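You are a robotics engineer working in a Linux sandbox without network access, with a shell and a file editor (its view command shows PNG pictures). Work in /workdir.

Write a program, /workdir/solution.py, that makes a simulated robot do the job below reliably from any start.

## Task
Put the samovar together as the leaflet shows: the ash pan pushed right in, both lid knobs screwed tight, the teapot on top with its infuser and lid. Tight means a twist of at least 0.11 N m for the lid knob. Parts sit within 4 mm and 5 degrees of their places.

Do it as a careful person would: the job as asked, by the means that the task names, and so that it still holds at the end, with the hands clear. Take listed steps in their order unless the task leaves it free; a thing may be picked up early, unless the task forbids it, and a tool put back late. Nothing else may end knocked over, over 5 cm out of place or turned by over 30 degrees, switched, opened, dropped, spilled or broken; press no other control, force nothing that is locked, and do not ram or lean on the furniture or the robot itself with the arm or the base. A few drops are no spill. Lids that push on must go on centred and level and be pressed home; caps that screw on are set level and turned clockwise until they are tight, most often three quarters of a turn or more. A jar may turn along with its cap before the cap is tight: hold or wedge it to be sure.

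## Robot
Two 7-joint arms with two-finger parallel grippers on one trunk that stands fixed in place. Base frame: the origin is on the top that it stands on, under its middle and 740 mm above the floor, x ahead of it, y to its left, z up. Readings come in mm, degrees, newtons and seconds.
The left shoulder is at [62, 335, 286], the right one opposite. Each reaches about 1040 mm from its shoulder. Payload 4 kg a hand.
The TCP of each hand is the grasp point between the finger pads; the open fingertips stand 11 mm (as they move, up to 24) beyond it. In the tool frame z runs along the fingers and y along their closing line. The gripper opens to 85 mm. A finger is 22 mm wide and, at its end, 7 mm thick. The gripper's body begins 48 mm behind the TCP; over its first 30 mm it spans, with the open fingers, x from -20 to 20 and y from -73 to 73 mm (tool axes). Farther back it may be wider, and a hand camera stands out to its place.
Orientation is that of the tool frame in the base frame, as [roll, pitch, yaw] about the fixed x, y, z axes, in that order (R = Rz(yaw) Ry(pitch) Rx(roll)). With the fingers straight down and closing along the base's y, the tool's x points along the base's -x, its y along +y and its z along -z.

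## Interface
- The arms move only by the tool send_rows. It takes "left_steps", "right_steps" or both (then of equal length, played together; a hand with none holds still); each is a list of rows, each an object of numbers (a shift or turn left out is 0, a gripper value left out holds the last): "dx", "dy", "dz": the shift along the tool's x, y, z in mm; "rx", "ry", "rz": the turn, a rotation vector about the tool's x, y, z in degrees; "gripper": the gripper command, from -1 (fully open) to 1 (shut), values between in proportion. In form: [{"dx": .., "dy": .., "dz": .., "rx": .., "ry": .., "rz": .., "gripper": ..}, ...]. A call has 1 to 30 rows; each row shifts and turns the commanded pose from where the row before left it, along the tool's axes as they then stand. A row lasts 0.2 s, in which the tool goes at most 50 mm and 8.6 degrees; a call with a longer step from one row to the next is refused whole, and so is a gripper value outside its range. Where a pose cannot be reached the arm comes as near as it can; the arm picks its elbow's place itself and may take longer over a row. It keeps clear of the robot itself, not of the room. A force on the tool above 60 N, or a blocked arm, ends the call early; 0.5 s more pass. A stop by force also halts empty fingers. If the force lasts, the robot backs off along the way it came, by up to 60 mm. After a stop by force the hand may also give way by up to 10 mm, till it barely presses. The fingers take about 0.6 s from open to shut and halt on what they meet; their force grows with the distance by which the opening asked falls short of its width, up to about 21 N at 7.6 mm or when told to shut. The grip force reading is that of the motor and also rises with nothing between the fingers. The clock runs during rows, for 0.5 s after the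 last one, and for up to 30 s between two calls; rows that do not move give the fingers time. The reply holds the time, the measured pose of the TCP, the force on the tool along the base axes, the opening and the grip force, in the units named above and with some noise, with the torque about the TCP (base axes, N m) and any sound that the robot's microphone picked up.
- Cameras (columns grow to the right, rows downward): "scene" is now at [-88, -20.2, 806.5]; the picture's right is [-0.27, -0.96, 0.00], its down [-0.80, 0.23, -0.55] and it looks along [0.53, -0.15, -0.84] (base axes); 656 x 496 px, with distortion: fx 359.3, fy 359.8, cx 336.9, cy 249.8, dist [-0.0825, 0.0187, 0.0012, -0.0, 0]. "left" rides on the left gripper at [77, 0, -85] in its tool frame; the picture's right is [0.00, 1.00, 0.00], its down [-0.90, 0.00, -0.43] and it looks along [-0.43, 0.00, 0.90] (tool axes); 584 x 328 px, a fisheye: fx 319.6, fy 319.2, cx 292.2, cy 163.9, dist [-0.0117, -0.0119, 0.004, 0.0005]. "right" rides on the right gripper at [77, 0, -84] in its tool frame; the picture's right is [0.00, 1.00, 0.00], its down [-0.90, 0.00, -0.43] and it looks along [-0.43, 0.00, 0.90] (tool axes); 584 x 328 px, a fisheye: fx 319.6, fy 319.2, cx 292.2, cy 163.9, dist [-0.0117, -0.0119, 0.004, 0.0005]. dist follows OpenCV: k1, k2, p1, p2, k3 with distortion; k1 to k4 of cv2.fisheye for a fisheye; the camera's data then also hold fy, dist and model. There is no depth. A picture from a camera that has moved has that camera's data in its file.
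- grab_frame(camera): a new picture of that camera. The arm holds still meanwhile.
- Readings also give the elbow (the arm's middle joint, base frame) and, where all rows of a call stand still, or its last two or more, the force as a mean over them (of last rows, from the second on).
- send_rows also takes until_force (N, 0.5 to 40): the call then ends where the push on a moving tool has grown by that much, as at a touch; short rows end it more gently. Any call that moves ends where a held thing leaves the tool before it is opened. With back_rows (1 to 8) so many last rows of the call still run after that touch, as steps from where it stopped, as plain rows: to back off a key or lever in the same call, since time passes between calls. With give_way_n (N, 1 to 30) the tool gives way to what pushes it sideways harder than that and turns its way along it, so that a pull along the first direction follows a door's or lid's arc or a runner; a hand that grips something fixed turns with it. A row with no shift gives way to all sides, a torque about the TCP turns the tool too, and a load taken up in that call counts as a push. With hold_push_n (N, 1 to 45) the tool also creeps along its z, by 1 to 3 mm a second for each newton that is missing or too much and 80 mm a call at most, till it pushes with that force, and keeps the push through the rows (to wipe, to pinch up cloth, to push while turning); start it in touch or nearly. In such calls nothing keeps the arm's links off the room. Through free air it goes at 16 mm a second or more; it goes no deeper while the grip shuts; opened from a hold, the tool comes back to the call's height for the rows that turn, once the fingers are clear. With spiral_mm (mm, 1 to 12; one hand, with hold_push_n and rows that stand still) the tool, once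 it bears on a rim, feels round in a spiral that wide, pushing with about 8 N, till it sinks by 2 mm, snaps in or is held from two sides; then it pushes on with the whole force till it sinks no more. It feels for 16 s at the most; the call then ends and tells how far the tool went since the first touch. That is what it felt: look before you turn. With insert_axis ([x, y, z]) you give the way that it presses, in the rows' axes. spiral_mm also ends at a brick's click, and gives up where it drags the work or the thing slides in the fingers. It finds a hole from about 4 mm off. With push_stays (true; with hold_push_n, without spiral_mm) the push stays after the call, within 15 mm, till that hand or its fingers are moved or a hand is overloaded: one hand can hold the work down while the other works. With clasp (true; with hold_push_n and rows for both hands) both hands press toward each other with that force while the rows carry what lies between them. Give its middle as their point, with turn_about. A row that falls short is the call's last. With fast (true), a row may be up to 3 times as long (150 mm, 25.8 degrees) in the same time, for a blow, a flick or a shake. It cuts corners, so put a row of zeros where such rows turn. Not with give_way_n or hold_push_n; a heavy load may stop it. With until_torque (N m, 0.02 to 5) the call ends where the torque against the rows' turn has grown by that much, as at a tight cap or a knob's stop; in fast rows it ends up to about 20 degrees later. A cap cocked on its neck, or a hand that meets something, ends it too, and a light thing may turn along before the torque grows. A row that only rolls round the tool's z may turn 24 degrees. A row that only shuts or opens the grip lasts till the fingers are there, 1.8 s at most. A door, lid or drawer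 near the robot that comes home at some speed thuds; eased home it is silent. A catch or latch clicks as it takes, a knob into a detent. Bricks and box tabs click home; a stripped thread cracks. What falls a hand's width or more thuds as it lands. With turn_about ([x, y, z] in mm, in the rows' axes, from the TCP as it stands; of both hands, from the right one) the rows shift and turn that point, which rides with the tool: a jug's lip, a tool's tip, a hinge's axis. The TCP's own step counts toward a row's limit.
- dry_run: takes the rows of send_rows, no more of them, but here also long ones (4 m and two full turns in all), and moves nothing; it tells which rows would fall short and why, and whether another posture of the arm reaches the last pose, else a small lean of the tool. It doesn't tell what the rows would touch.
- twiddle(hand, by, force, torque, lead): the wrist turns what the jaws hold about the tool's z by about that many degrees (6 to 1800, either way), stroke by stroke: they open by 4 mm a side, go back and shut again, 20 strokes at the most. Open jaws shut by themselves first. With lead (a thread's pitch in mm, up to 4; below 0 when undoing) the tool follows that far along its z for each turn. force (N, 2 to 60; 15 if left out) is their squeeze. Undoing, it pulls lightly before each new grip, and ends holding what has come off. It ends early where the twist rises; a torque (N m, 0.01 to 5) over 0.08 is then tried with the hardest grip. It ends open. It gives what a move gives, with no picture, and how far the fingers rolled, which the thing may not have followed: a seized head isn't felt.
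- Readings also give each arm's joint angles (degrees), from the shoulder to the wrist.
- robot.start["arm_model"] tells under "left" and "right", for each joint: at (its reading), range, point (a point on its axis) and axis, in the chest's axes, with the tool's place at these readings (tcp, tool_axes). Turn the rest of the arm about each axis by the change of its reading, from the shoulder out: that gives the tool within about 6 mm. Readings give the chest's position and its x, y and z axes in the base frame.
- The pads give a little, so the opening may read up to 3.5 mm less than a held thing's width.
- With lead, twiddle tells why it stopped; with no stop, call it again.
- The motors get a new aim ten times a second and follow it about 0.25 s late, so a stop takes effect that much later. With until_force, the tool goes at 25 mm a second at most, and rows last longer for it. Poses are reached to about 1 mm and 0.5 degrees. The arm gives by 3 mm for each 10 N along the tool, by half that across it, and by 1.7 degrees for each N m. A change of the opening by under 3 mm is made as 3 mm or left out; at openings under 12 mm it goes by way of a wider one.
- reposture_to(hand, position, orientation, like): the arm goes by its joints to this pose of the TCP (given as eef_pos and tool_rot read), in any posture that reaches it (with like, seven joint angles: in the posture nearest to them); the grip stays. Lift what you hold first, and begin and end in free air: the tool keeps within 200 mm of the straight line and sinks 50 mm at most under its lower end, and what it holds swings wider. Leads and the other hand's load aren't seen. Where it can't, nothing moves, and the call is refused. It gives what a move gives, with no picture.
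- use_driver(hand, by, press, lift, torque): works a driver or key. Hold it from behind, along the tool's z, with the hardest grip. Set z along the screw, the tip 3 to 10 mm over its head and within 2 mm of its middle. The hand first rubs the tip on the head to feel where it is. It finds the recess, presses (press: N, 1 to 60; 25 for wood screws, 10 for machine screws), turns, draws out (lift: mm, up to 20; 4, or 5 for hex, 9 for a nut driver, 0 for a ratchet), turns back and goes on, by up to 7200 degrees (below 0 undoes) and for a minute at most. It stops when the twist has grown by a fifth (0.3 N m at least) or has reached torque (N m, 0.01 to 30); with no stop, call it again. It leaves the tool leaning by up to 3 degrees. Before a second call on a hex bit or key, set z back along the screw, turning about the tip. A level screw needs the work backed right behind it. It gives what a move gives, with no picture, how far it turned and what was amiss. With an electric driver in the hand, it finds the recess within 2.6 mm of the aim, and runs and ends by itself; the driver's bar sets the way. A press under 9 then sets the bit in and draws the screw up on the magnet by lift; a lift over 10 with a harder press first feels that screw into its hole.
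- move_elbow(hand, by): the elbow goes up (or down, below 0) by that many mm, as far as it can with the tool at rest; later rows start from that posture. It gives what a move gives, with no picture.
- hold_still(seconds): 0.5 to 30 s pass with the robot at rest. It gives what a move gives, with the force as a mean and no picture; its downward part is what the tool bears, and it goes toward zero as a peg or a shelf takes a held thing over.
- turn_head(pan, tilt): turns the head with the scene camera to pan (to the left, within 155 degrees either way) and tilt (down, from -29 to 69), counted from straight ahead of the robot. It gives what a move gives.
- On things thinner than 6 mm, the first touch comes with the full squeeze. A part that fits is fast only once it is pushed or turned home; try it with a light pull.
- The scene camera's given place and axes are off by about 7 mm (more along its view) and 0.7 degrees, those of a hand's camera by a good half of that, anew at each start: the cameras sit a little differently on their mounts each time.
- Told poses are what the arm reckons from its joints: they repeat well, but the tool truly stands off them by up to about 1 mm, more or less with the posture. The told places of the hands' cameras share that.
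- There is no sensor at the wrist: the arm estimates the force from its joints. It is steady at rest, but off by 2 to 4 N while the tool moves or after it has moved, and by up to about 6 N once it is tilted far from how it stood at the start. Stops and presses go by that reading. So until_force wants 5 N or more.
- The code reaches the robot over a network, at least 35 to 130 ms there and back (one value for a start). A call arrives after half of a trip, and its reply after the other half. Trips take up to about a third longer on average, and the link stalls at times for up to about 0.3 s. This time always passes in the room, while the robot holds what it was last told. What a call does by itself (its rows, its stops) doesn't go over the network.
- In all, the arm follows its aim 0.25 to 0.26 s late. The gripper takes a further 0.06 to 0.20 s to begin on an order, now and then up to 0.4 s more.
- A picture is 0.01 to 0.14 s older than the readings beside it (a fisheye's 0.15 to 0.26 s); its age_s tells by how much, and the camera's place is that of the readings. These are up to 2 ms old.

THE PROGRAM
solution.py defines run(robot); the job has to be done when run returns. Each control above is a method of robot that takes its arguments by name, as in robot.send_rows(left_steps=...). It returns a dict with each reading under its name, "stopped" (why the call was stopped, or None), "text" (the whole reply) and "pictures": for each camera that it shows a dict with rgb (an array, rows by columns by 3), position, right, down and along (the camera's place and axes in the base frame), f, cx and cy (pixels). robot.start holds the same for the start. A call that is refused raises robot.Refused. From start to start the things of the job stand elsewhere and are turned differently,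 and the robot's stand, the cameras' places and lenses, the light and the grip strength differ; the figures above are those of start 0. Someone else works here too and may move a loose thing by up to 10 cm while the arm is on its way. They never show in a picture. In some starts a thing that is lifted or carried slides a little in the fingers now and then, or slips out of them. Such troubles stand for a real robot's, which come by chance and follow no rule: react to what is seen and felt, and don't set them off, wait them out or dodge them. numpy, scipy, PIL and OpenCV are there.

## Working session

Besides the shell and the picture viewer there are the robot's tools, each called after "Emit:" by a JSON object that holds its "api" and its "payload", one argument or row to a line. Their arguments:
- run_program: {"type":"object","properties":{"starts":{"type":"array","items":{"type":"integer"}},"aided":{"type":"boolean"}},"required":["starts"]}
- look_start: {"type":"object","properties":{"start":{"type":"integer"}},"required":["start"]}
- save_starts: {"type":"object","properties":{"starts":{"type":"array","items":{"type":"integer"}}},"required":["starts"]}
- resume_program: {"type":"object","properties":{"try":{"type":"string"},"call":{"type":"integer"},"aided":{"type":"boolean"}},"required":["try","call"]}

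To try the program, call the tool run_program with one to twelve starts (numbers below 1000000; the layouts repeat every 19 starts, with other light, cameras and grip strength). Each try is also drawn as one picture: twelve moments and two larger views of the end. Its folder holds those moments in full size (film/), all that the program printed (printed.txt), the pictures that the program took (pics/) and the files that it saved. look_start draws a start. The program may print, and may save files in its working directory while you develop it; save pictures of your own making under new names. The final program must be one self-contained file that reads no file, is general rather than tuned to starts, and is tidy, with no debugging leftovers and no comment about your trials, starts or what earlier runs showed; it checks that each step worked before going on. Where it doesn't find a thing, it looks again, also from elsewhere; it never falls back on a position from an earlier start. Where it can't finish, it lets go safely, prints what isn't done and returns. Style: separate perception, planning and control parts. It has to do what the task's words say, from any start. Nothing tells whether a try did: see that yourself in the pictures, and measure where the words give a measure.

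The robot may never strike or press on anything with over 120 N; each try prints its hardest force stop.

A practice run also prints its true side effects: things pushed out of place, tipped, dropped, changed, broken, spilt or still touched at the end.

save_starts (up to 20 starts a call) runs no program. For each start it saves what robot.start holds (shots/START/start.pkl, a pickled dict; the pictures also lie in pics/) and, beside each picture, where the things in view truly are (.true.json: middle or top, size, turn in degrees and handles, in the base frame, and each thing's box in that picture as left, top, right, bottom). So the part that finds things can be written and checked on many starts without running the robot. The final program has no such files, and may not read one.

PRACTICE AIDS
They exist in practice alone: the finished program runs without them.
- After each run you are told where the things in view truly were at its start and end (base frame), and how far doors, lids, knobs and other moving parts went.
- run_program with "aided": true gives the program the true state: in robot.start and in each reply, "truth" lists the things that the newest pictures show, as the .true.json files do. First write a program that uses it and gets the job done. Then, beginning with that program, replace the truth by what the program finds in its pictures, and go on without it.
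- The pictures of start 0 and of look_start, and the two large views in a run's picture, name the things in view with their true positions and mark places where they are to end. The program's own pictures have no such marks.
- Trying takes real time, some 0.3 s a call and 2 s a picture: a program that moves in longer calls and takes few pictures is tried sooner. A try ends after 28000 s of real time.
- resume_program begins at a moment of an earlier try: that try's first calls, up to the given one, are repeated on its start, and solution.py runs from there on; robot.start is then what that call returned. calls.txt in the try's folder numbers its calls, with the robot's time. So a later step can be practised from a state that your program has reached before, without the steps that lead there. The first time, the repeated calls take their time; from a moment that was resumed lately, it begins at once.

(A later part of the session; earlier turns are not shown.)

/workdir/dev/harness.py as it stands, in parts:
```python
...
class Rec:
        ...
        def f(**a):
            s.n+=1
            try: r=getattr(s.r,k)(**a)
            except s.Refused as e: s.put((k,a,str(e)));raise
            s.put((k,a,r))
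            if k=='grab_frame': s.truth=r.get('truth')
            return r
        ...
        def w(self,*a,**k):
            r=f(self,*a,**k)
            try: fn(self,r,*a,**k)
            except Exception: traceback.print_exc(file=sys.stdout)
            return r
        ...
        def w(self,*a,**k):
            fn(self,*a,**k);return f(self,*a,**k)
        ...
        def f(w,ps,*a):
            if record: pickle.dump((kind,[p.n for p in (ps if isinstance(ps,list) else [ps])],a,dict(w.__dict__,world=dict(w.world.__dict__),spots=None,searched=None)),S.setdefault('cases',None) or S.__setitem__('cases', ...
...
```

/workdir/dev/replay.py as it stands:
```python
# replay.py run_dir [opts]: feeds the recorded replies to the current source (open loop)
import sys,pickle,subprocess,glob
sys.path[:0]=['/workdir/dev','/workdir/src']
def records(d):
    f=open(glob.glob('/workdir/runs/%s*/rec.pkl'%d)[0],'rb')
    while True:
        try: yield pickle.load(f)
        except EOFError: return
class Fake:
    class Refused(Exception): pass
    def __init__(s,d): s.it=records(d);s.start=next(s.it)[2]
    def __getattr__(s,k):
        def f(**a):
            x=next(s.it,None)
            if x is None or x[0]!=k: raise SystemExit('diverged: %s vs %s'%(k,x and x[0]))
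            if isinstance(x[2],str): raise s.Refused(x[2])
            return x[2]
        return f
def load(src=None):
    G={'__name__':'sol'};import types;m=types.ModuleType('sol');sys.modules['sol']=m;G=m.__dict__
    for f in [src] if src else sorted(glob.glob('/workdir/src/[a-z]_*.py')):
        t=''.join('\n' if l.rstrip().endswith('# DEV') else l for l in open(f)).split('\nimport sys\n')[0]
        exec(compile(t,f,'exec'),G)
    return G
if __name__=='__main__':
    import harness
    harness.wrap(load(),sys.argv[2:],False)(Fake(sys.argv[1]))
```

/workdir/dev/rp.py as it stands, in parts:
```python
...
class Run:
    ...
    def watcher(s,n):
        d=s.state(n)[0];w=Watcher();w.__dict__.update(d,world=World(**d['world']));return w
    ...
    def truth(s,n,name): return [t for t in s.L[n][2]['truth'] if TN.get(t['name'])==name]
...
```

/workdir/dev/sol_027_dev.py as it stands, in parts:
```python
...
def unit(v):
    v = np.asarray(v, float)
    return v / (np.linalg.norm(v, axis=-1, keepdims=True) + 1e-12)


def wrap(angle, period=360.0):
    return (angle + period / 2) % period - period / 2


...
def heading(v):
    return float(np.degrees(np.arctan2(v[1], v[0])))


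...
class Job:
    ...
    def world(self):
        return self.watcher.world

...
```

```bash
cd /workdir && cat src/c_parts.py; cat dev/rp.py
```

```text
from b_shape import *  # DEV


def boiler_shape():
    s = Shape()
    s.box((-70, -70, 10.4), (-23.1, 70, 45.8), BRASS).box((23.1, -70, 10.4), (70, 70, 45.8), BRASS)
    s.box((-70, -70, 10.4), (70, 70, 14.4), BRASS).box((-70, -70, 38.8), (70, 70, 45.8), BRASS)
    s.box((-23.1, -69.8, 14.4), (23.1, 69, 38.8), HOLLOW).box((-70, 69, 10.4), (70, 70, 45.8), BRASS)
    for x in (-58, -46, -34.2, 34.2, 46, 58):
        s.lathe([(4.8, 0, BLACK), (0, 0, BLACK)], (x, -70.1, 25.8), Y)
    for x, y in itertools.product((-54, 54), repeat=2):
        s.lathe([(8, 0, BLACK), (8, 10.4, BLACK)], (x, y, 0))
    s.lathe([(50.3, 45.8, COPPER), (66, 54.3, COPPER), (72.5, 72.6, COPPER), (72.7, 139, COPPER), (71.2, 160.1, COPPER),
             (68, 160.1, IRON), (68, 70, IRON), (56.1, 54.6, STEEL), (22.3, 54.6, IRON), (22.3, 180, STEEL),
             (20.1, 180, HOLLOW), (20.1, 60, HOLLOW), (0, 60, HOLLOW)])
    s.tube([(-69, 0, 72.2), (-120, 0, 72.2)], [6.9, 6.9], BRASS)
    s.lathe([(0, 59.8, BRASS), (10.8, 59.8, BRASS), (10.8, 86, BRASS), (5.9, 86, HOLLOW), (5.9, 79.7, HOLLOW),
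             (0, 79.7, HOLLOW)], (-120, 0, 0))
    return s.tube([(-126, 0, 72.2), (-146.5, 0, 71.7), (-150.3, 0, 66.4), (-152.1, 0, 50.3)], [4.9] * 4, BRASS)


def pan_shape():
    s = Shape().box((-22, 0, 0.3), (22, 57.2, 2.3), BLACK).box((-19.5, 57.2, 1.6), (19.5, 62.7, 19.1), BLACK)
    for low, high in ((-22, 0), (-19.7, 57.2)), ((19.7, 0), (22, 57.2)), ((-22, 54.5), (22, 57.2)), ((-22, 0), (22, 3)):
        s.box((*low, 0.3), (*high, 20.8), BLACK)
    return s.box((-29, -2, 0), (29, 0, 27.8), BRASS).box((-6.8, -41.7, 8.4), (6.8, -2, 21.7), BROWN)


def handle_shape():
    s = Shape().lathe([(0, 0, BRASS), (4, 0, BRASS), (4.7, 1.9, BRASS), (4.7, 20.4, BRASS), (8, 20.4, BRASS),
                       (8, 22.8, BRASS), (4, 22.8, BRASS), (4, 26.6, BRASS)])
    return s.rounded_box((-4.1, -14.7, 25.6), (4.1, 14.7, 46.9), 2.5, BROWN)


def lid_shape():
    s = Shape().lathe([(64.6, 0, COPPER), (64.6, 5.9, COPPER), (72.2, 5.9, COPPER), (72.2, 8.8, COPPER),
                       (27.7, 15.4, COPPER), (27.7, 29.8, COPPER), (24.1, 29.8, COPPER), (24.1, 14.3, COPPER),
                       (62.6, 5.9, COPPER), (62.6, 0, COPPER), (64.6, 0, COPPER)])
    for x in (-STUD, STUD):
        s.lathe([(7, 8, BRASS), (7, 19.9, BRASS), (2.7, 19.9, BRASS), (2.7, 31.5, BRASS), (0, 31.5, BRASS)], (x, 0, 0))
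    return s


def teapot_shape():
    s = Shape().lathe([(0, 0, TEAL), (24.1, 0, TEAL), (24.1, 5.4, TEAL), (32.5, 5.4, TEAL), (36.8, 14, TEAL),
                       (41, 22.7, CREAM), (41, 32.3, TEAL), (39.7, 40, TEAL), (36.4, 47.5, TEAL), (29.5, 55.6, TEAL),
                       (25.8, 59.3, TEAL), (25.8, 71.3, CREAM), (22, 71.3, ANY), (22, 10, ANY), (0, 10, ANY)])
    s.tube([(-39, 0, 25), (-55.5, 0, 31.5), (-61, 0, 54), (-70.5, 0, 61)], [5] * 4, TEAL)
    return s.tube([(27, 0, 48.3), (55, 0, 51.8), (64.3, 0, 47.4), (67.5, 0, 35), (61.5, 0, 22.6), (35, 0, 20.2)], [4] * 6, BLACK)


def leaflet_shape():
    """The leaflet and its strut, with a margin."""
    s = Shape().box((-222, 0, -8), (222, 309, 10), CREAM, LEAFLET_FACE)
    return s.box((-222, 0, -10), (222, 272, 8), CREAM, shift(y=96.5) @ turn(X, 102))


STUD = 55.0
LEAFLET_FACE = shift(y=-96.5) @ turn(X, 62)
BLOCK = np.array([80, 22, 15.2])
TABLE_DEPTH = 860.0
SHAPES = dict(
    boiler=boiler_shape(), pan=pan_shape(), handle=handle_shape(), lid=lid_shape(), teapot=teapot_shape(),
    leaflet=leaflet_shape(),
    insert=Shape().lathe([(0, 0, IRON), (16.5, 0, IRON), (18.1, 2.8, IRON), (18.1, 90, IRON), (22.5, 90, IRON),
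                          (22.5, 100.4, IRON), (21.2, 102, IRON), (15, 102, HOLLOW), (15, 5, HOLLOW), (0, 5, HOLLOW)]),
    knob=Shape().lathe([(0, 8, HOLLOW), (3.5, 8, HOLLOW), (3.5, 0, BRASS), (8.4, 0, BRASS), (8.4, 11.4, BLACK),
                        (10.8, 14.6, BLACK), (10.8, 28.4, BLACK), (8.1, 32.8, BLACK), (0, 32.8, BLACK)]),
    ring=Shape().lathe([(24.5, 0, BRASS), (28.8, 0, BRASS), (28.8, 31.9, BRASS), (25.1, 31.9, BRASS), (24.5, 0, BRASS)]),
    infuser=Shape().lathe([(0, 0, STEEL), (17.4, 0, STEEL), (21, 5.8, STEEL), (21, 39, STEEL), (25.8, 39, STEEL),
                           (25.8, 50.5, STEEL), (19.1, 50.5, IRON), (19.1, 4, STEEL), (0, 4, STEEL)]),
    potlid=Shape().lathe([(0, 0, TEAL), (18, 0, TEAL), (18, 6, TEAL), (26, 6, TEAL), (26, 7.6, TEAL),
                          (17.2, 12, TEAL), (7.4, 13.8, BLACK), (7.4, 27.2, BLACK), (5, 30.3, BLACK), (0, 30.3, BLACK)]),
    block=Shape().box(BLOCK * (-1, -1, 0), BLOCK, WOOD).lathe(
        [(9.8, 15.2, WOOD), (9.8, 30, WOOD), (5.6, 30, BROWN), (5.6, 17, BROWN), (0, 17, BROWN)], (-56, 0, 0)),
    mast=Shape().tube([(0, 0, 0), (0, 0, 42)], [52, 52], ANY).box((-130, -27, 42), (92, 27, 102), ANY)
    .tube([(-15, 0, 100), (-160, 0, 720)], [30, 30], ANY),
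    head=Shape().tube([(-110, 0, 700), (-110, 0, 900)], [90, 90], ANY),
    wall=Shape().box((-1500, 0, 0), (1500, 400, 1500), ANY),
)
for each in SHAPES.values():
    each.done()

# How often a part looks the same in one turn about its own axis.
ROUND = 24
REPEATS = dict(boiler=1, pan=1, handle=2, insert=ROUND, lid=2, knob=ROUND, ring=ROUND, teapot=1, infuser=ROUND,
               potlid=ROUND, block=1, leaflet=1)

# The materials that give a thing away.
SIGNS = dict(boiler=[COPPER, BRASS, HOLLOW, IRON], lid=[COPPER], block=[WOOD], teapot=[TEAL], potlid=[TEAL], ring=[BRASS],
             pan=[BLACK, BROWN], insert=[IRON, HOLLOW], infuser=[IRON], knob=[BLACK, BRASS], handle=[BROWN, BRASS])

# The turns by which a thing is easily mistaken.
FLIPS = dict(boiler=(0, 90, 180, 270), teapot=(0, 180), block=(0, 180))

# The ways that a part can rest on the table, as turns about its x and y axes; the first is upright.
RESTS = dict(
    pan=[(0, 0), (187, 0), (-90, 83), (-90, -83)], handle=[(0, 0), (0, 99), (0, 180)], insert=[(0, 0), (0, 87), (0, 180)],
    lid=[(0, 0), (180, 0)], knob=[(0, 0), (0, 90), (0, 180)], ring=[(0, 0), (0, 90)],
    teapot=[(0, 0), (105, 0), (-105, 0), (180, 0)], infuser=[(0, 0), (0, 82), (0, 180)], potlid=[(0, 0), (0, 133)],
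    boiler=[(0, 0)], block=[(0, 0)], leaflet=[(0, 0)],
)


def resting(kind, rest, x=0.0, y=0.0, yaw=0.0, floor=0.0):
    """The pose of a part that rests in that way with its middle over (x, y)."""
    R = rotation(Z, yaw) @ rotation(Y, rest[1]) @ rotation(X, rest[0])
    middle = R @ SHAPES[kind].centre
    return pose((x - middle[0], y - middle[1], floor - (SHAPES[kind].hull @ R[2]).min()), R)


def all_rests(kind):
    """Ways to rest that are spread evenly over all that a part can take when it leans on something."""
    if REPEATS[kind] == ROUND:
        return [(0, tilt) for tilt in range(20, 161, 28)]
    return [(137.5 * i, float(np.degrees(np.arcsin(s)))) for i, s in enumerate(np.linspace(0.97, -0.97, 40)[:40 // REPEATS[kind]])]


def alike(kind, T):
    """All poses in which the part looks and works as it does at T."""
    return np.array([T @ turn(Z, 360 * i / REPEATS[kind]) for i in range(REPEATS[kind])])


def nearest_alike(kind, T, near):
    """Of the poses in which the part looks and works as it does at T, the one that is turned most like near."""
    if REPEATS[kind] == ROUND:
        return pose(T[:3, 3], swing(near[:3, 2], T[:3, 2]) @ near[:3, :3])
    return min(alike(kind, T), key=lambda each: gap(each, near)[1])


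def finger_tip(opening):
    """How far the fingertips stand beyond the TCP."""
    return np.sqrt(57.0 ** 2 - (opening / 2 - 6.2) ** 2) - 33.0


# The straight edges of a pad that its hand's camera sees, from the middle of its inner face's tip.
PAD_LINES = np.array([[(-11, 0.12, -35), (-11, 0.12, -7)], [(-5, 0, 0.13), (5, 0, 0.13)],
                      [(9.5, 1, -0.85), (9.5, 6, -0.85)], [(11, 1.8, -35), (11, 1.8, -6)],
                      [(11, 6.75, -35), (11, 6.75, -6)], [(11, 1.5, -37.22), (11, 6.5, -37.22)]])


def fingers_shape(opening):
    """What a hand's camera sees of its own gripper, in the tool's frame."""
    s, y, tip = Shape(), opening / 2, finger_tip(opening)
    for side in (1, -1):
        s.box((-11, side * y, tip - 37.5), (11, side * (y + 7), tip), BLACK)
        s.box((-9, side * (y + 7), tip - 52), (9, side * (y + 14), tip - 6), BLACK)
        s.box((-19.5, side * (y - 1), tip - 56), (19.5, side * (y + 13), tip - 38), BLACK)
        coupler = shift(0, side * (y + 17), tip - 48) @ turn(X, side * (36 - opening / 3))
        s.box((-14, -11, -45), (14, 11, 6), BLACK, coupler)
        knuckle = shift(0, side * (y + 6), tip - 45) @ turn(X, -side * np.degrees(np.arcsin((y - 6.2) / 57)))
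        s.box((-20, -8, -57), (20, 8, 0), BLACK, knuckle)
    return s.done()


@dataclass(eq=False)
class Grip:
    T: np.ndarray  # the tool in the part's frame
    width: float
    lean: float  # of the tool from the part's axis
    spread: float  # the opening with which the hand comes and goes
    cost: float
    blind: bool = False  # the hand's camera can't tell how the part lies in the fingers
    give: float = 4.0  # by how much the opening may differ from the width


def lean_cost(lean):
    return abs(lean) * (0.5 if lean > 0 else 0.8)


def grips_at(point, width, holds, headings=(0,), leans=range(-165, 181, 15)):
    """Grips across a point. Each hold says how far from the pads' tips and middles the point lies."""
    found = []
    for yaw, lean, (rank, (depth, aside)) in itertools.product(headings, leans, enumerate(holds)):
        side = np.sign(np.sin(np.radians(2 * lean)).round(6))
        if side or not aside:
            T = pose(point, rotation(Z, yaw)) @ turn(Y, 180 + lean) @ shift(aside * side, 0, depth - finger_tip(width))
            cost = 6 * rank + lean_cost(lean)
            found += [Grip(T, width, lean, width + 14, cost), Grip(T, width, lean, width + 7, cost + 20)]
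    return found


def grips_by_the_ends(length):
    """Grips for a short round part that lies too close to something to be taken by its sides."""
    T = shift(z=length / 2) @ turn(X, 90) @ turn(Y, 90)
    return [Grip(T @ shift(z=depth - finger_tip(length)), length, 90, length + 10, 110) for depth in (6, 3)]


def rough_grips(kind, T):
    """Grips from all sides about the middle of a part that lies at T. It may turn as the fingers shut."""
    found = []
    for yaw, lean, depth in itertools.product(range(0, 360, 20), (0, 20, -20, 40, -40), (5, 0)):
        tool = inverse(T) @ pose(apply(T, SHAPES[kind].centre), rotation(Z, yaw)) @ turn(Y, 180 + lean)
        across = apply(inverse(tool), SHAPES[kind].hull)[:, 1]
        width = np.ptp(across)
        if width < 78:
            tool = tool @ shift(0, across.min() + width / 2, depth - finger_tip(width))
            found.append(Grip(tool, width, lean, width + 7, width + 0.3 * abs(lean) - 3 * depth, True, max(width - 6, 4)))
    return sorted(found, key=lambda grip: grip.cost)


def pan_grips():
    """Next to the pan's front plate, the fingers can't slip far when they push."""
    near, far = (grips_at((0, y, 15), 14, [(8, 0), (5, 0)], (90, -90)) for y in (-19, -29))
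    for grip in near + far:
        grip.blind = grip.T[1, 0] < -0.3
        grip.cost += 10 * grip.blind + 30 * (grip in far)
    return near + far


def handle_grips():
    """A handle that lies flat leaves room for no more than the pads' tips or corners; upside down, it offers its pin."""
    good = grips_at((0, 0, 37), 29.3, [(8, 0), (5, 0)], leans=range(-75, 76, 15))
    scant = grips_at((0, 0, 32), 29.3, [(3, -8)], leans=(45, -45, 60, -60, 75, -75))
    scant += grips_at((0, 0, 35), 29.3, [(2.5, 0)], leans=(90, -90))
    scant += grips_at((0, 0, 5), 9.4, [(3, -5)], leans=(120, -120, 135, -135, 150, -150))
    return good + [replace(grip, cost=grip.cost + 12) for grip in scant]


# Grips on the boiler's rim, across from its slot.
RIM = [Grip(shift(0, 70.3, 152) @ turn(Z, yaw) @ turn(Y, 180 + lean) @ shift(z=10 - finger_tip(6)), 6, lean, 28, 0.3 * abs(lean))
       for yaw in (0, 180) for lean in (0, 25, -25, 50)]
GRIPS = dict(
    pan=pan_grips(),
    handle=handle_grips(),
    insert=grips_at((0, 0, 96), 45, [(5.5, 0), (3, 0)]),
    lid=grips_at((0, 0, 23.5), 55.3, [(5.5, 0), (3, 0), (3, 4)], range(0, 180, 15), range(-60, 61, 15)),
    knob=grips_at((0, 0, 22), 21.4, [(6, 0), (6, -5), (3, -4)]) + grips_by_the_ends(32.8),
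    ring=grips_at((0, 0, 19), 57.6, [(10, 0), (6, 0)]),
    teapot=grips_at((0, 0, 66.5), 51.6, [(5, 0), (3, 0)], range(0, 360, 15), range(-60, 61, 15)),
    infuser=grips_at((0, 0, 45), 51.6, [(5, 0), (3, 0)]),
    potlid=grips_at((0, 0, 22), 14.8, [(6, 0), (3.5, 0), (3, 4)]),
)


@dataclass
class Seat:
    """Where a part belongs, in the frame of the boiler, and how it goes in."""
    name: str
    on: str
    place: tuple
    depth: float
    way: tuple = (0, 0, -1)
    thread: float = 0.0  # how far it is screwed on after it bears
    play: float = 0.0  # how far off its carrier's middle it surely goes in
    proof: float = 0.28  # how well its model must suit a picture to tell it from the empty seat


SEATS = [
    Seat("pan", "boiler", (0, -70, 15.7), 63, (0, 1, 0)),
    Seat("handle", "boiler", (-120, 0, 66.4), 20),
    Seat("insert", "boiler", (0, 0, 90.2), 90, proof=0.42),
    Seat("lid", "boiler", (0, 0, 154.3), 22),
    Seat("knob 1", "lid", (-STUD, 0, 175.0), 12, thread=3.1),
    Seat("knob 2", "lid", (STUD, 0, 175.0), 12, thread=3.1),
    Seat("ring", "insert", (0, 0, 184.1), 7, play=1.2),
    Seat("teapot", "ring", (0, 0, 210.3), 5.7, play=0.6),
    Seat("infuser", "teapot", (0, 0, 242.9), 39, play=0.8, proof=0.47),
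    Seat("potlid", "infuser", (0, 0, 287.9), 5.5, play=0.5, proof=0.54),
]
SEAT_OF = {seat.name: seat for seat in SEATS}
PLACES = {"boiler": np.eye(4), **{seat.name: pose(seat.place) for seat in SEATS}}


def kind_of(name):
    return name.split()[0]
# helpers to rebuild pictures of a recorded run: R=Run('019'); w=R.watcher(n); p=R.pic(n,w)
import sys;sys.path[:0]=['/workdir/dev','/workdir/src']
from vt import *
from i_job import *
from replay import records
import glob,re
from harness import NAMES as TN
class Run:
    def __init__(s,d):
        s.d=glob.glob('/workdir/runs/%s*'%d)[0];s.L=list(records(d));s.rig=Rig(type('R',(),{'start':s.L[0][2]}))
    def state(s,n):
        k=max(k for k in (int(re.findall(r'state(\d+)',f)[0]) for f in glob.glob(s.d+'/state*.pkl')) if k<=n)
        return pickle.load(open(s.d+'/state%d.pkl'%k,'rb'))
    def watcher(s,n):
        d=s.state(n)[0];w=Watcher();w.__dict__.update(d,world=World(**d['world']));return w
    def at(s,n):
        s.rig.reading=[r for k,a,r in s.L[:n+1] if not isinstance(r,str) and 'left_eef_pos' in r][-1];return s.rig
    def pic(s,n,w):
        k,a,r=s.L[n];return w.picture(a['camera'],r['pictures'][a['camera']],s.at(n).bodies())
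    def truth(s,n,name): return [t for t in s.L[n][2]['truth'] if TN.get(t['name'])==name]
    def frames(s,cam=None): return [i for i,(k,a,r) in enumerate(s.L) if k=='grab_frame' and cam in(None,a['camera'])]
    def cases(s,kind=None):
        f=open(s.d+'/cases.pkl','rb')
        while True:
            try: k,ns,a,d=pickle.load(f)
            except EOFError: return
            if kind in(None,k): yield k,ns,a,d
    def case(s,c):
        k,ns,a,d=copy.deepcopy(c);w=Watcher();w.__dict__.update({x:y for x,y in d.items() if y is not None},world=World(**d['world']))
        return w,[s.pic(n,w) for n in ns],a
def vec(T): return np.r_[T[:3,3],rotvec(T[:3,:3])]
def raw(R,n,sc=1): k,a,r=R.L[n];return cv2.resize(r['pictures'][a['camera']]['rgb'][...,::-1].copy(),None,fx=sc,fy=sc)
```

```bash
cd /workdir && cat > /tmp/t14.py <<'E'
from rp import *
import os
for d in sorted(os.listdir('/workdir/runs')):
    if d[:3] not in sys.argv[1:]: continue
    R=Run(d);tw=[n for n,(k,a,r) in enumerate(R.L) if k=='twiddle' and R.L[n+1][0]!='twiddle']
    def rel(rng):
        for n in rng:
            k,a,r=R.L[n]
            if isinstance(r,str) or 'truth' not in r or k!='grab_frame': continue
            l,b=R.truth(n,'lid'),R.truth(n,'boiler')
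            if l and b: return l[0]['yaw'],b[0]['yaw']
        return np.nan,np.nan
    for n0 in tw:
        h=R.L[n0][1]['hand'];out=[];w=R.watcher(n0);c=w.world.things['boiler'][:3,3];b0=heading(w.world.things['boiler'][:3,0])
        k0=max(n for n in range(n0) if R.L[n][0]=='send_rows')
        l,b=rel(range(k0,k0-15,-1));out.append('before lid %.1f boil %.1f |'%(wrap(l-b0,180),wrap(b-b0)))
        for n in [k0]+list(range(n0,n0+6)):
            k,a,r=R.L[n]
            if k=='grab_frame': continue
            p=np.array(r[h+'_eef_pos']);ar=unit(np.cross(Z,p-c))
            out.append('%4.1f(%4.1fN %2.0f)'%(wrap(heading(p-c)-b0,180),np.array(r[h+'_contact_force'])@ar,r[h+'_opening']))
        l,b=rel(range(n0,n0+15));out.append('| after lid %.1f boil %.1f'%(wrap(l-b0,180),wrap(b-b0)))
        print(d[-3:],n0,h[0],*out)
E
dev/py /tmp/t14.py 027
```

```text
171 304 r before lid 0.4 boil 0.4 |  0.4( 0.1N 22) -0.3( 0.6N 32) -0.3( 0.6N 36)  1.5( 0.9N 36)  1.1( 0.2N 22)  0.6( 1.4N 22)  0.5( 0.8N 36) | after lid 1.4 boil 0.4
171 396 r before lid 1.4 boil 0.4 |  2.1(-1.5N 22)  1.4( 0.7N 32)  1.4( 0.8N 35)  0.4( 1.6N 35)  0.3( 1.5N 22) -0.1( 2.5N 22) -0.2( 1.8N 36) | after lid -1.6 boil 0.4
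172 281 r before lid 0.3 boil 0.3 |  0.4(-0.1N 22) -1.4(-1.4N 33) -1.4(-1.4N 36)  1.0(-1.4N 36)  0.4(-1.2N 22) -0.1(-0.3N 22) -0.2(-1.1N 36) | after lid 0.3 boil 0.3
172 352 r before lid -0.0 boil -0.0 |  0.2( 0.0N 22) -1.0( 0.9N 33) -1.0( 0.8N 36)  2.4( 1.2N 36)  1.5(-1.2N 22)  1.4( 0.4N 22)  1.5( 1.2N 36) | after lid -2.0 boil -0.0
173 253 l before lid 0.2 boil 0.2 |  1.1( 0.8N 22) -0.9( 0.9N 33) -0.9( 1.0N 36)  0.7(-0.8N 36) -0.2(-2.3N 22) -0.2(-0.2N 22) -0.2( 0.2N 36) | after lid -2.8 boil 1.2
173 310 r before lid -3.2 boil 0.8 | -4.5(-1.0N 22) -7.2( 0.3N 33) -7.2( 0.4N 36) -0.5(-0.6N 36) -1.5(-3.0N 22) -1.7(-1.6N 22) -1.2(-0.4N 36) | after lid -3.2 boil 0.8
174 256 l before lid 0.5 boil 0.5 |  0.5( 0.3N 22) -0.4( 0.7N 33) -0.4( 0.7N 36)  0.4( 1.7N 36)  0.4( 0.9N 22) -0.4( 2.3N 22) -0.5( 1.3N 36) | after lid 1.5 boil 0.5
174 366 l before lid 1.6 boil 0.6 |  4.1(-0.5N 22)  3.6(-0.5N 33)  3.6(-0.5N 36)  1.2( 1.1N 36)  1.5(-0.5N 22)  1.3( 1.8N 22)  0.6(-0.7N 36) | after lid 0.6 boil 0.6
175 225 l before lid -0.1 boil -0.1 |  0.4( 0.1N 22)  0.0( 0.5N 33)  0.0( 0.6N 36)  1.2(-1.0N 36)  1.2(-0.9N 22)  1.2(-0.8N 22)  0.6(-0.1N 36) | after lid -2.1 boil -0.1
175 312 l before lid -1.9 boil 0.1 | -1.9(-1.3N 22) -5.9( 0.1N 33) -5.9( 0.2N 36)  1.2(-0.9N 36)  0.7(-3.3N 22)  0.5(-1.0N 22)  0.7(-0.6N 36) | after lid 0.1 boil 0.1
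176 252 l before lid 0.8 boil -0.2 |  0.6(-2.9N 22) -1.7(-3.2N 32) -1.7(-2.9N 36)  1.8(-1.6N 36)  1.7(-2.7N 22)  1.3(-0.5N 22)  1.2(-1.6N 36) | after lid -0.2 boil -0.2
176 312 l before lid -0.0 boil -0.0 |  0.5( 0.7N 22) -3.4( 1.4N 32) -3.4( 1.5N 36)  0.8( 0.5N 36)  0.7( 0.5N 22)  0.2( 2.1N 22) -0.1( 1.3N 36) | after lid -1.0 boil -0.0
177 299 r before lid 0.2 boil 0.2 | -0.6( 0.0N 22) -3.1( 0.3N 32) -3.1( 0.3N 36) -0.1(-0.2N 35) -0.3(-1.3N 22) -0.9( 1.0N 22) -1.0( 0.1N 35) | after lid 0.2 boil 0.2
177 386 r before lid -0.4 boil -0.4 | -1.5(-1.8N 22) -3.4(-0.2N 32) -3.4(-0.2N 36)  1.4(-1.0N 36)  1.0(-2.5N 22)  1.0(-1.5N 22)  1.0(-1.0N 35) | after lid -0.4 boil -0.4
178 312 l before lid -0.2 boil -0.2 | -1.3( 0.1N 22) -4.0( 0.7N 32) -4.0( 0.7N 36) -0.1(-0.5N 36) -0.5(-2.5N 22) -0.7(-0.7N 22) -0.8(-0.0N 36) | after lid -2.2 boil -0.2
178 392 l before lid -1.8 boil 0.2 | -3.0( 0.1N 22) -4.6( 0.9N 32) -4.6( 1.0N 36)  1.0(-0.3N 36)  0.4(-1.7N 22)  0.4(-0.7N 22)  0.4(-0.0N 36) | after lid -1.8 boil 0.2
179 250 l before lid 0.2 boil 0.2 |  1.9(-0.4N 22) -0.6(-1.9N 32) -0.6(-1.8N 36)  0.3( 0.0N 36)  0.2(-0.7N 22) -0.3( 0.8N 22) -1.1( 0.5N 36) | after lid -1.8 boil 0.2
179 309 l before lid -1.9 boil 0.1 | -3.9(-1.1N 22) -8.2( 2.0N 32) -8.2( 2.0N 36)  0.5( 0.2N 36) -0.5(-2.1N 22) -0.5(-0.2N 22) -0.5( 0.6N 36) | after lid -1.9 boil 0.1
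180 245 l before lid -0.5 boil -0.5 | -0.4( 4.9N 22) -3.4( 2.4N 32) -3.4( 2.4N 36)  0.1( 2.3N 36) -0.0( 1.1N 22) -0.3( 2.8N 22) -0.6( 2.1N 36) | after lid -0.5 boil -0.5
180 324 r before lid -0.4 boil -0.4 | -1.6( 0.2N 22) -4.4( 0.3N 32) -4.4( 0.3N 36) -0.7(-0.6N 36) -1.7(-2.3N 22) -1.8(-0.0N 22) -1.7( 0.1N 36) | after lid -3.4 boil -0.4
181 250 l before lid -0.6 boil 0.4 | -1.4(-1.6N 22) -3.1( 0.5N 32) -3.1( 0.5N 35)  0.4( 0.3N 35) -0.1(-1.1N 22) -0.2( 0.0N 22) -1.2( 0.2N 36) | after lid -1.6 boil 0.4
181 333 l before lid -1.7 boil 0.3 | -2.5( 1.7N 22) -3.5(-0.2N 32) -3.5(-0.2N 35)  0.3(-1.0N 35) -0.6(-2.9N 22) -0.6(-2.9N 22)  0.5(-0.0N 36) | after lid -1.7 boil 0.3
```

```bash
cd /workdir && cat dev/l; ls runs/027_start182* | head -30; grep -n -i "trouble\|shunt\|pluck\|transfer" runs/027_start182*/trace.txt | cut -c1-220 | head -40
```

```text
#!/bin/bash
# short trace
/workdir/dev/log $1 $2 $3 | grep -v "\] send\|STATE\|\] repo.*(array\|changed \[\] missing\|samovar moved" | sed 's/ t[0-9]*\]/]/; s/np.float..//g; s/ yaw - / /; s/None //; s/-0\. /0 /g; s/\. / /g; s/\.\]/]/g' | cut -c1-${W:-140}
calls.txt
cases.pkl
film
film.png
pics
printed.txt
rec.pkl
solution.py
state107.pkl
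state121.pkl
state147.pkl
state166.pkl
state202.pkl
state207.pkl
state221.pkl
state239.pkl
state251.pkl
state264.pkl
state277.pkl
state286.pkl
state319.pkl
state349.pkl
state353.pkl
state365.pkl
state62.pkl
trace.txt
4:[31 t83 c19] Trouble: the views of the boiler don't agree
50:[121 t298 c71] Trouble: there is no way to bring the handle to its seat
63:[147 t349 c77] Trouble: stopped (left hand): the held thing left the tool; the commanded pose is now the measured one
80:[166 t424 c151] Trouble: there is no way to bring the handle to its seat
106:[202 t562 c189] Trouble: the handle is nowhere on the table
110:[207 t579 c190] Trouble: the handle is not at its seat
121:[221 t622 c211] Trouble: the handle has gone
133:[239 t692 c258] Trouble: there is no way to bring the handle to its seat
142:[251 t754 c295] Trouble: the handle has gone
152:[264 t811 c335] Trouble: there is no way to bring the handle to its seat
160:[277 t875 c363] Trouble: there is no way to bring the handle to its seat
167:[286 t920 c382] Trouble: the handle has gone
189:[319 t1045 c452] Trouble: there is no way to bring the handle to its seat
216:[349 t1155 c485] Trouble: the handle is nowhere on the table
220:[353 t1165 c487] Trouble: the handle is not at its seat
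232:[365 t1211 c536] Trouble: there is no way to bring the handle to its seat
240:[372 t1255 c568] Trouble: there is no way to bring the handle to its seat
```

```bash
cd /workdir && cat src/d_body.py; cat dev/harness.py
```

```text
from c_parts import *  # DEV


def spin_matrices(axis, angles):
    K = np.cross(np.eye(3), axis)
    a = np.radians(angles)[:, None, None]
    return np.eye(3) + np.sin(a) * K + (1 - np.cos(a)) * (K @ K)


def hand_balls(opening):
    """Balls (x, y, z, radius) that cover the gripper and its camera, in the tool's frame."""
    y, tip, knuckle = opening / 2, finger_tip(opening), 60 + opening / 12
    half = [(x, y + dy, tip - 0.5, 0.5) for x in (-10.5, 0, 10.5) for dy in (0.5, 6.5)]
    half += [(x, y + dy, tip - dz, 3.5) for x in (-7.5, 0, 7.5) for dy in (3.5, 9.5) for dz in (9, 17, 25, 33)]
    half += [(x, y + 11, tip - 42, 9) for x in (-7, 7)] + [(x, y + 21, tip - 52, 12) for x in (-8, 8)]
    half += [(x, knuckle - 13, tip - 86, 16) for x in (-7, 7)] + [(0, (y + knuckle) / 2 + 4, tip - 69, 17)]
    half += [(0, 18, -70, 24), (0, 44, -92, 24), (45, 25, -165, 36)]
    middle = [(0, 0, -100, 42), (0, 0, -125, 42), (0, 0, -150, 46), (78, 0, -99, 28), (50, 0, -122, 28)]
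    return np.vstack([half, np.multiply(half, (1, -1, 1, 1)), middle])


class Arm:
    """Kinematics of one arm; joint angles come as arrays of shape (n, 7)."""

    # Balls that cover the links: between which joints, how far along, and the radius.
    LINKS = np.array([(0, 1, -0.6, 55), (0, 1, 0, 52), (0, 1, 0.5, 52), (1, 3, 0, 62), (1, 3, 0.15, 56), (1, 3, 0.3, 54),
                      (1, 3, 0.45, 54), (1, 3, 0.6, 54), (1, 3, 0.75, 56), (1, 3, 0.88, 60), (3, 5, 0, 66),
                      (3, 5, 0.2, 56), (3, 5, 0.4, 50), (3, 5, 0.6, 48), (3, 5, 0.8, 52), (5, 6, 0, 56),
                      (5, 6, 0.35, 52), (5, 6, 0.7, 46), (5, 6, 1, 46), (5, 6, 1.3, 44)])

    def __init__(self, model, chest):
        points, axes = np.array(model["point"], float), unit(model["axis"])
        tool = pose(model["tcp"], Rotation.from_matrix(np.array(model["tool_axes"]).T).as_matrix())
        for i, angle in enumerate(model["at"]):
            back = pose(points[i]) @ turn(axes[i], -angle) @ pose(-points[i])
            points[i + 1:], axes[i + 1:] = apply(back, points[i + 1:]), axes[i + 1:] @ back[:3, :3].T
            tool = back @ tool
        self.points, self.axes, self.tool = apply(chest, points), axes @ chest[:3, :3].T, chest @ tool
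        self.signs = np.sign(self.axes[:, 1] + self.axes[:, 2])
        self.clockwise = np.sign(self.axes[6] @ self.tool[:3, 2])  # the sense of the last joint
        self.low, self.high = np.array(model["range"], float).T
        self.low[5] = 5.0
        self.shoulder = self.points[1]
        self.upper, self.fore = self.points[3, 2] - self.points[1, 2], self.points[5, 2] - self.points[3, 2]
        self.hand = self.tool[2, 3] - self.points[5, 2]
        self.shunned = np.empty((0, 7))  # postures that the arm failed to get to, or got stuck in

    def shun(self, q):
        self.shunned = np.vstack([self.shunned, q])

    def forward(self, q):
        """Joint points, joint axes and the tool's pose."""
        q = np.atleast_2d(q)
        R, p = np.tile(np.eye(3), (len(q), 1, 1)), np.tile(self.points[0], (len(q), 1))
        points, axes = np.empty((len(q), 7, 3)), np.empty((len(q), 7, 3))
        links = np.diff(np.vstack([self.points, self.tool[:3, 3]]), axis=0)
        for i in range(7):
            points[:, i], axes[:, i] = p, R @ self.axes[i]
            R = R @ spin_matrices(self.axes[i], q[:, i])
            p = p + R @ links[i]
        T = np.tile(np.eye(4), (len(q), 1, 1))
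        T[:, :3, :3], T[:, :3, 3] = R @ self.tool[:3, :3], p
        return points, axes, T

    def tool_pose(self, q):
        return self.forward(q)[2][0]

    def link_balls(self, q, carried=np.empty((0, 4))):
        """The middles and radii of the links' balls, and after them of those that ride with the tool."""
        points, _, T = self.forward(q)
        a, b, s = self.LINKS[:, 0].astype(int), self.LINKS[:, 1].astype(int), self.LINKS[:, 2:3]
        tool = np.einsum("nij,kj->nki", T[:, :3, :3], carried[:, :3]) + T[:, None, :3, 3]
        return np.concatenate([points[:, a] * (1 - s) + points[:, b] * s, tool], 1), np.r_[self.LINKS[:, 3], carried[:, 3]]

    def balls(self, q, opening):
        """All balls of the arm in one posture."""
        centres, radii = self.link_balls(q, hand_balls(opening))
        return np.c_[centres[0], radii]

    def slack(self, q):
        """How far the joints are from their ends."""
        return np.minimum(q - self.low, self.high - q).min(axis=-1)

    def reaches(self, T):
        span = np.linalg.norm(T[..., :3, 3] - self.hand * T[..., :3, 2] - self.shoulder, axis=-1)
        return (span > 260) & (span < self.upper + self.fore - 8)

    def refine(self, q, T, rounds=5):
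        """The postures nearest to q that put the tool at T, and which of them do."""
        q = np.array(q, float, ndmin=2)
        for i in range(rounds + 1):
            points, axes, now = self.forward(q)
            D = T[..., :3, :3] @ now[:, :3, :3].transpose(0, 2, 1)
            twist = 0.5 * np.stack([D[:, 2, 1] - D[:, 1, 2], D[:, 0, 2] - D[:, 2, 0], D[:, 1, 0] - D[:, 0, 1]], 1)
            error = np.hstack([T[..., :3, 3] - now[:, :3, 3], 300 * twist])
            done = np.linalg.norm(error, axis=1) < 0.3
            if i == rounds or done.all():
                return q, done
            J = np.concatenate([np.cross(axes, now[:, None, :3, 3] - points), 300 * axes], axis=2)
            step = J @ np.linalg.solve(J.transpose(0, 2, 1) @ J + 20 * np.eye(6), error[..., None])
            q += np.clip(np.degrees(step[..., 0]), -15, 15)

    def postures(self, T):
        """Rough postures that put the tool at T with the elbow in a row of places."""
        if not self.reaches(T):
            return np.empty((0, 7))
        reach = T[:3, 3] - self.hand * T[:3, 2] - self.shoulder
        span = np.linalg.norm(reach)
        along = reach / span
        up = unit(Z - along * along[2] + 1e-6 * X)
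        foot = (span ** 2 + self.upper ** 2 - self.fore ** 2) / (2 * span)
        a = np.radians(np.arange(-90, 91, 10))[:, None]
        elbow = foot * along + np.sqrt(self.upper ** 2 - foot ** 2) * (np.cos(a) * up + np.sin(a) * np.cross(along, up))
        side, elbow = np.repeat([1, -1], len(elbow)), np.tile(elbow, (2, 1))
        q1 = np.degrees(np.arctan2(side * elbow[:, 1], side * elbow[:, 0]))
        q2 = side * np.degrees(np.arccos(np.clip(elbow[:, 2] / self.upper, -1, 1)))
        R = spin_matrices(Z, q1) @ spin_matrices(Y, q2)
        fore = np.einsum("nji,nj->ni", R, unit(reach - elbow))
        q3, q4 = np.degrees(np.arctan2(fore[:, 1], fore[:, 0])), np.degrees(np.arccos(fore[:, 2]))
        R = R @ spin_matrices(Z, q3) @ spin_matrices(Y, q4)
        W = R.transpose(0, 2, 1) @ T[:3, :3] @ self.tool[:3, :3].T
        q5, q7 = np.degrees(np.arctan2(W[:, 1, 2], W[:, 0, 2])), np.degrees(np.arctan2(W[:, 2, 1], -W[:, 2, 0]))
        q = np.column_stack([q1, q2, q3, q4, q5, np.degrees(np.arccos(np.clip(W[:, 2, 2], -1, 1))), q7]) * self.signs
        return q[self.slack(q) > 3]


@dataclass
class World:
    """What is known to stand where."""
    things: dict = field(default_factory=lambda: {"mast": np.eye(4), "head": np.eye(4)})
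    table: tuple = None  # its pose and its half sizes
    fitted: set = field(default_factory=set)  # the parts that are at their seats

    def changed(self, **poses):
        """A copy with some things elsewhere, or without those given as None."""
        things = {name: T for name, T in {**self.things, **poses}.items() if T is not None}
        return World(things, self.table, self.fitted)

    def middle(self, name):
        return apply(self.things[name], SHAPES[kind_of(name)].centre)

    def samovar(self, boiler=None):
        """The poses of the boiler and of all that is fitted to it, if need be for another pose of the boiler."""
        change = np.eye(4) if boiler is None else boiler @ inverse(self.things["boiler"])
        return {name: change @ self.things[name] for name in ("boiler", *sorted(self.fitted))}

    def goal(self, seat):
        """Where a part is to sit: as near to its place on the boiler as the part that carries it lets it be."""
        boiler = self.things["boiler"]
        carrier = nearest_alike(seat.on, self.things[seat.on], boiler @ PLACES[seat.on])
        off = (apply(carrier @ inverse(PLACES[seat.on]), seat.place) - apply(boiler, seat.place)) * (1, 1, 0)
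        return moved(boiler @ pose(seat.place), unit(off) * max(0.0, np.linalg.norm(off) - seat.play))

    def offset(self, seat):
        """How a part lies in the frame of its goal."""
        goal = self.goal(seat)
        return inverse(goal) @ nearest_alike(kind_of(seat.name), self.things[seat.name], goal)

    def is_fast(self, seat):
        """Whether a part sticks in its slot or on its thread, so that it can't be lifted."""
        if kind_of(seat.name) not in ("pan", "knob") or seat.on not in self.samovar():
            return False
        offset = self.offset(seat)
        aside, out = np.linalg.norm(np.cross(offset[:3, 3], seat.way)), -offset[:3, 3] @ seat.way
        return aside < 6 and out < seat.depth - 5 and gap(offset, np.eye(4))[1] < 15

    def turn_lid_with(self, seat):
        """Turns the lid and its knobs to where this knob was seen."""
        lid = self.things["lid"]
        was, seen = (heading(T[:3, 3] - lid[:3, 3]) for T in (self.goal(seat), self.things[seat.name]))
        self.things["lid"] = lid @ turn(Z, seen - was)
        self.things.update({each.name: self.goal(each) for each in SEATS if each.thread and each.name in self.fitted and each != seat})

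    def top(self):
        """The top of the samovar."""
        height = max(apply(T, SHAPES[kind_of(name)].skin)[:, 2].max() for name, T in self.samovar().items())
        return apply(self.things["boiler"], height * Z)

    def inside_table(self, points):
        T, half = self.table
        return (half - np.abs(apply(inverse(T), points)[..., :2])).min(-1)

    def floor(self, points):
        """The height of what a loose part would rest on at these points."""
        if "block" not in self.things:
            return np.zeros(points.shape[:-1])
        return BLOCK[2] * (np.abs(apply(inverse(self.things["block"]), points)[..., :2]) < BLOCK[:2]).all(-1)

    def floors_about(self, point, span):
        return np.unique(self.floor(point + span * np.mgrid[-1:2, -1:2, 0:1].reshape(3, -1).T))

    def has_place(self, name, T):
        """Whether a thing at that pose would rest on the table or the block, clear of the others."""
        shape, others = SHAPES[kind_of(name)], self.changed(**{name: None})
        points = apply(T, np.vstack([shape.skin, shape.centre]))
        borne = np.abs(others.floors_about(points[-1], 5) - points[:, 2].min()).min() < 5
        room = others.room(points[:, None], 0.0)
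        return borne and self.inside_table(points[-1]) > -10 and room.min() > -6 and np.median(room) > 2

    def room(self, centres, radii, enough=40.0, table=True):
        """The least gap between each set of balls and the table or the things on it."""
        points, radii = centres.reshape(-1, 3), np.broadcast_to(radii, centres.shape[:-1]).ravel()
        d = np.minimum(points[:, 2] - radii + (0 if table else enough), enough)
        for name, T in self.things.items():
            shape = SHAPES[kind_of(name)]
            near = np.flatnonzero(np.sum((points - self.middle(name)) ** 2, 1) < (shape.radius + radii + enough) ** 2)
            if len(near):
                d[near] = np.minimum(d[near], shape.distance((points[near] - T[:3, 3]) @ T[:3, :3]) - radii[near])
        return d.reshape(centres.shape[:-1]).min(-1)
# tracing + recording of all robot replies (for offline replay)
import pickle,time,json,warnings,numpy as np,traceback,sys,zlib
np.set_printoptions(suppress=True,linewidth=220,precision=2)
NAMES={'samovar boiler':'boiler','ash pan':'pan','tap handle':'handle','charcoal insert':'insert','boiler lid':'lid','teapot ring':'ring','enamel teapot':'teapot','tea infuser':'infuser','teapot lid':'potlid','lid knob':'knob','small parts block':'block','samovar leaflet':'leaflet'}
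class Rec:
    def __init__(s,robot,record):
        s.r=robot;s.start=robot.start;s.Refused=robot.Refused;s.f=open('rec.pkl','wb') if record else None;s.n=0;s.truth=robot.start.get('truth');s.put(('start',{},robot.start))
    def put(s,x):
        if s.f: pickle.dump(x,s.f);s.f.flush()
    def __getattr__(s,k):
        def f(**a):
            s.n+=1
            try: r=getattr(s.r,k)(**a)
            except s.Refused as e: s.put((k,a,str(e)));raise
            s.put((k,a,r))
            if k=='grab_frame': s.truth=r.get('truth')
            return r
        return f
def wrap(G,opts,record=True):
    g=type('G',(),{})();g.__dict__=G;run0=G['run'];S={}
    out=open('trace.txt','w') if record else sys.stdout
    def P(*a): print('[%d t%.0f c%.0f]'%(S['rec'].n,S['job'].rig.reading['time_s'],time.process_time()-S['c0']),*a,flush=True,file=out)
    def both(t):
        P(t)
        if record: print(S['rec'].n,t.replace('Trouble: ','').replace('stopped ','')[:52],flush=True)
    G['print']=both
    def after(cls,name,fn):
        f=getattr(cls,name)
        def w(self,*a,**k):
            r=f(self,*a,**k)
            try: fn(self,r,*a,**k)
            except Exception: traceback.print_exc(file=sys.stdout)
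            return r
        setattr(cls,name,w)
    def before(cls,name,fn):
        f=getattr(cls,name)
        def w(self,*a,**k):
            fn(self,*a,**k);return f(self,*a,**k)
        setattr(cls,name,w)
    def vec(T): return np.r_[T[:3,3],g.rotvec(T[:3,:3])]
    def tr(name,T=None):
        t=S['rec'].truth;w=S['job'].world
        if not t or (T is None and name not in w.things): return ''
        T=w.things[name] if T is None else T;k=g.kind_of(name);c=g.apply(T,g.SHAPES[k].centre)
        L=[x for x in t if NAMES.get(x['name'])==k]
        if not L: return ''
        x=min(L,key=lambda x:np.linalg.norm(c-x['centre']))
        return '<%s est-true %s yaw %s tilt %.1f/%s>'%(name,(c-x['centre']).round(1),'%.1f'%g.wrap(g.heading(T[:3,0])-x['yaw'],360/g.REPEATS[k]) if g.REPEATS[k]<24 else '-',g.angle_between(T[:3,2],g.Z),x['tilt'])
    G['P'],G['tr'],G['S']=P,tr,S
    before(g.Job,'__init__',lambda j,r:S.update(job=j))
    def mv(rig,r,hand,aim,control,args):
        T=rig.tool(hand);rd=rig.reading;guard='until_force' in args or 'until_torque' in args
        q=np.array(args['like']) if 'like' in args else None
        if r or guard or rd.get('heard') or (q is not None and np.abs(rig.posture(hand)-q).max()>8):
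            P('   ',control[:4],hand,'at',T[:3,3].round(1),'err',(T[:3,3]-aim[:3,3]).round(1),'F',rig.force(hand),'op',rig.opening(hand),rd.get('heard') or '',(r or '')[:70],'' if q is None else (q.round(),rig.posture(hand).round()))
    after(g.Rig,'move',mv)
    after(g.Rig,'twiddle',lambda rig,r,hand,**k:P('    twiddle',rig.tool(hand)[:3,3],rig.posture(hand).round(),{k:v for k,v in rig.reading.items() if not k.startswith(('left','right','chest','text','pictures','truth','head '))}))
    W=g.Watcher
    after(W,'read_room',lambda w,r,p:P('room',w.world.table[1]*2,'drawings %.1f'%w.drawings,w.world.things['leaflet'][:2,3].round(),tr('leaflet'),tr('boiler')))
    after(W,'calibrate_hand',lambda w,r,p:P('mount',p[0].camera,vec(w.mounts[p[0].camera]),[round(g.judge(x,w.world.things,'boiler').quality,2) for x in p],tr('boiler')))
    after(W,'calibrate_head',lambda w,r,p:P('mount scene',vec(w.mounts['scene'])))
    def rv0(w,p,*a): S['old']=dict(w.world.things)
    def rv(w,r,p,*a):
        ch=['%s %s'%(n,'new' if n not in S['old'] else '%.0f'%np.linalg.norm(g.apply(S['old'][n],g.SHAPES[g.kind_of(n)].centre)-w.world.middle(n))) for n,T in w.world.things.items() if n not in S['old'] or np.linalg.norm(g.apply(S['old'][n],g.SHAPES[g.kind_of(n)].centre)-w.world.middle(n))>6]
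        if ch or w.missing(): P('  review',p.camera,'changed',ch,'missing',w.missing())
    before(W,'review',rv0);after(W,'review',rv)
    def qs(w,ps,n): return ' '.join('%.2f/%.2f/%.2f'%(v.share,v.edges,v.colours) for v in (g.judge(p,w.world.things,n) for p in ps))
    after(W,'measure',lambda w,r,ps,n:n in w.world.fitted or P('  measure',n,w.world.middle(n).round(1),qs(w,ps,n),tr(n)))
    def ins(w,r,ps,seat):
        n=seat.name;goal=w.world.goal(seat);T=g.nearest_alike(g.kind_of(n),w.world.things[n],goal)
        P('  inspect',n,r,'off',vec(g.inverse(goal)@T),qs(w,ps,n),tr(n))
    after(W,'inspect',ins)
    def fs0(w,*a,**k): S['b']=w.world.things['boiler']
    before(W,'follow_samovar',fs0)
    after(W,'follow_samovar',lambda w,r,p,f=None:P("  samovar moved",vec(g.inverse(S['b'])@w.world.things['boiler'])[[0,1,5]],qs(w,[p],'lid' if 'lid' in w.world.fitted else 'boiler'),tr('boiler'),tr('lid') if 'lid' in w.world.fitted else ''))
    def inf(w,r,p,n,tool,held):
        if r is None: P('  in fingers',n,'unseen',tr(n));return
        l=S['job'].load;s=g.shift(z=15);v=g.judge(p,{**w.world.things,n:tool@r},n)
        P('  in fingers',n,vec(g.inverse(s)@r@g.inverse(l.taken)@s),'%.2f/%.2f/%.2f'%(v.share,v.edges,v.colours),'op',S['job'].rig.opening(S['job'].hand),tr(n,tool@l.taken))
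    after(W,'in_fingers',inf)
    before(g.Job,'take',lambda j,t:P('TAKE',t.name,t.hand,'seat' if t.seated else 'table %s'%t.place.T[:2,3].round(),'lean',t.grip.lean,'w',t.grip.width,'cost %.0f'%t.cost,t.pick.q.round(),t.place.q.round()))
    before(g.Job,'look_at',lambda j,p,*a:P('LOOK AT',p))
    after(g.Job,'insert',lambda j,r,seat,T:P('  inserted',seat.name,'short %.1f'%(j.rig.tool(j.hand)[2,3]-T[2,3])))
    after(g.Job,'push_pan',lambda j,r,seat,T:P('  pan short %.1f'%((j.tool_for(j.world.goal(seat))-j.rig.tool(j.hand))[:3,3]@j.world.goal(seat)[:3,1])))
    before(g.Job,'shunt',lambda j,h,st,c:P('SHUNT',h,vec(g.inverse(c[0])@c[-1])))
    def dump(j,seat):
        P('STATE',seat.name);w=j.watcher;pickle.dump((dict(w.__dict__,world=w.world.__dict__),j.planner.parks,j.hand,j.done),open('state%d.pkl'%S['rec'].n,'wb'))
    before(g.Job,'advance',dump)
    def restore(path):
        def survey(j):
            d,j.planner.parks,j.hand,*x=pickle.load(open(path,'rb'));j.watcher.__dict__.update(d,world=g.World(**d['world']));j.done=set(x[0] if x else j.world.fitted);j.world.fitted=set(j.world.fitted)
            for n,T in j.world.things.items(): j.world.things[n]=g.pose(T[:3,3],g.Rotation.from_matrix(T[:3,:3]).as_matrix())
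        g.Job.survey=survey
    G['restore']=restore
    after(W,'sight_samovar',lambda w,r,p:P('  sight samovar',p.camera,r,qs(w,[p],'lid' if 'lid' in w.world.fitted else 'boiler'),tr('boiler')))
    def case(kind):
        def f(w,ps,*a):
            if record: pickle.dump((kind,[p.n for p in (ps if isinstance(ps,list) else [ps])],a,dict(w.__dict__,world=dict(w.world.__dict__),spots=None,searched=None)),S.setdefault('cases',None) or S.__setitem__('cases',open('cases.pkl','wb')) or S['cases']);S['cases'].flush()
        before(W,kind,f)
    for k in ('in_fingers','measure','follow_samovar','review','sight_samovar'): case(k)
    after(W,'picture',lambda w,r,*a:setattr(r,'n',S['rec'].n))
    def run(robot):
        warnings.simplefilter('ignore');S['c0']=time.process_time();S['rec']=Rec(robot,record);t0=time.time()
        for o in opts: exec(open(o).read() if o.endswith('.py') else o,G)
        try: run0(S['rec'])
        except Exception: traceback.print_exc(file=sys.stdout)
        both('END real %.0f s'%(time.time()-t0))
    return run
```

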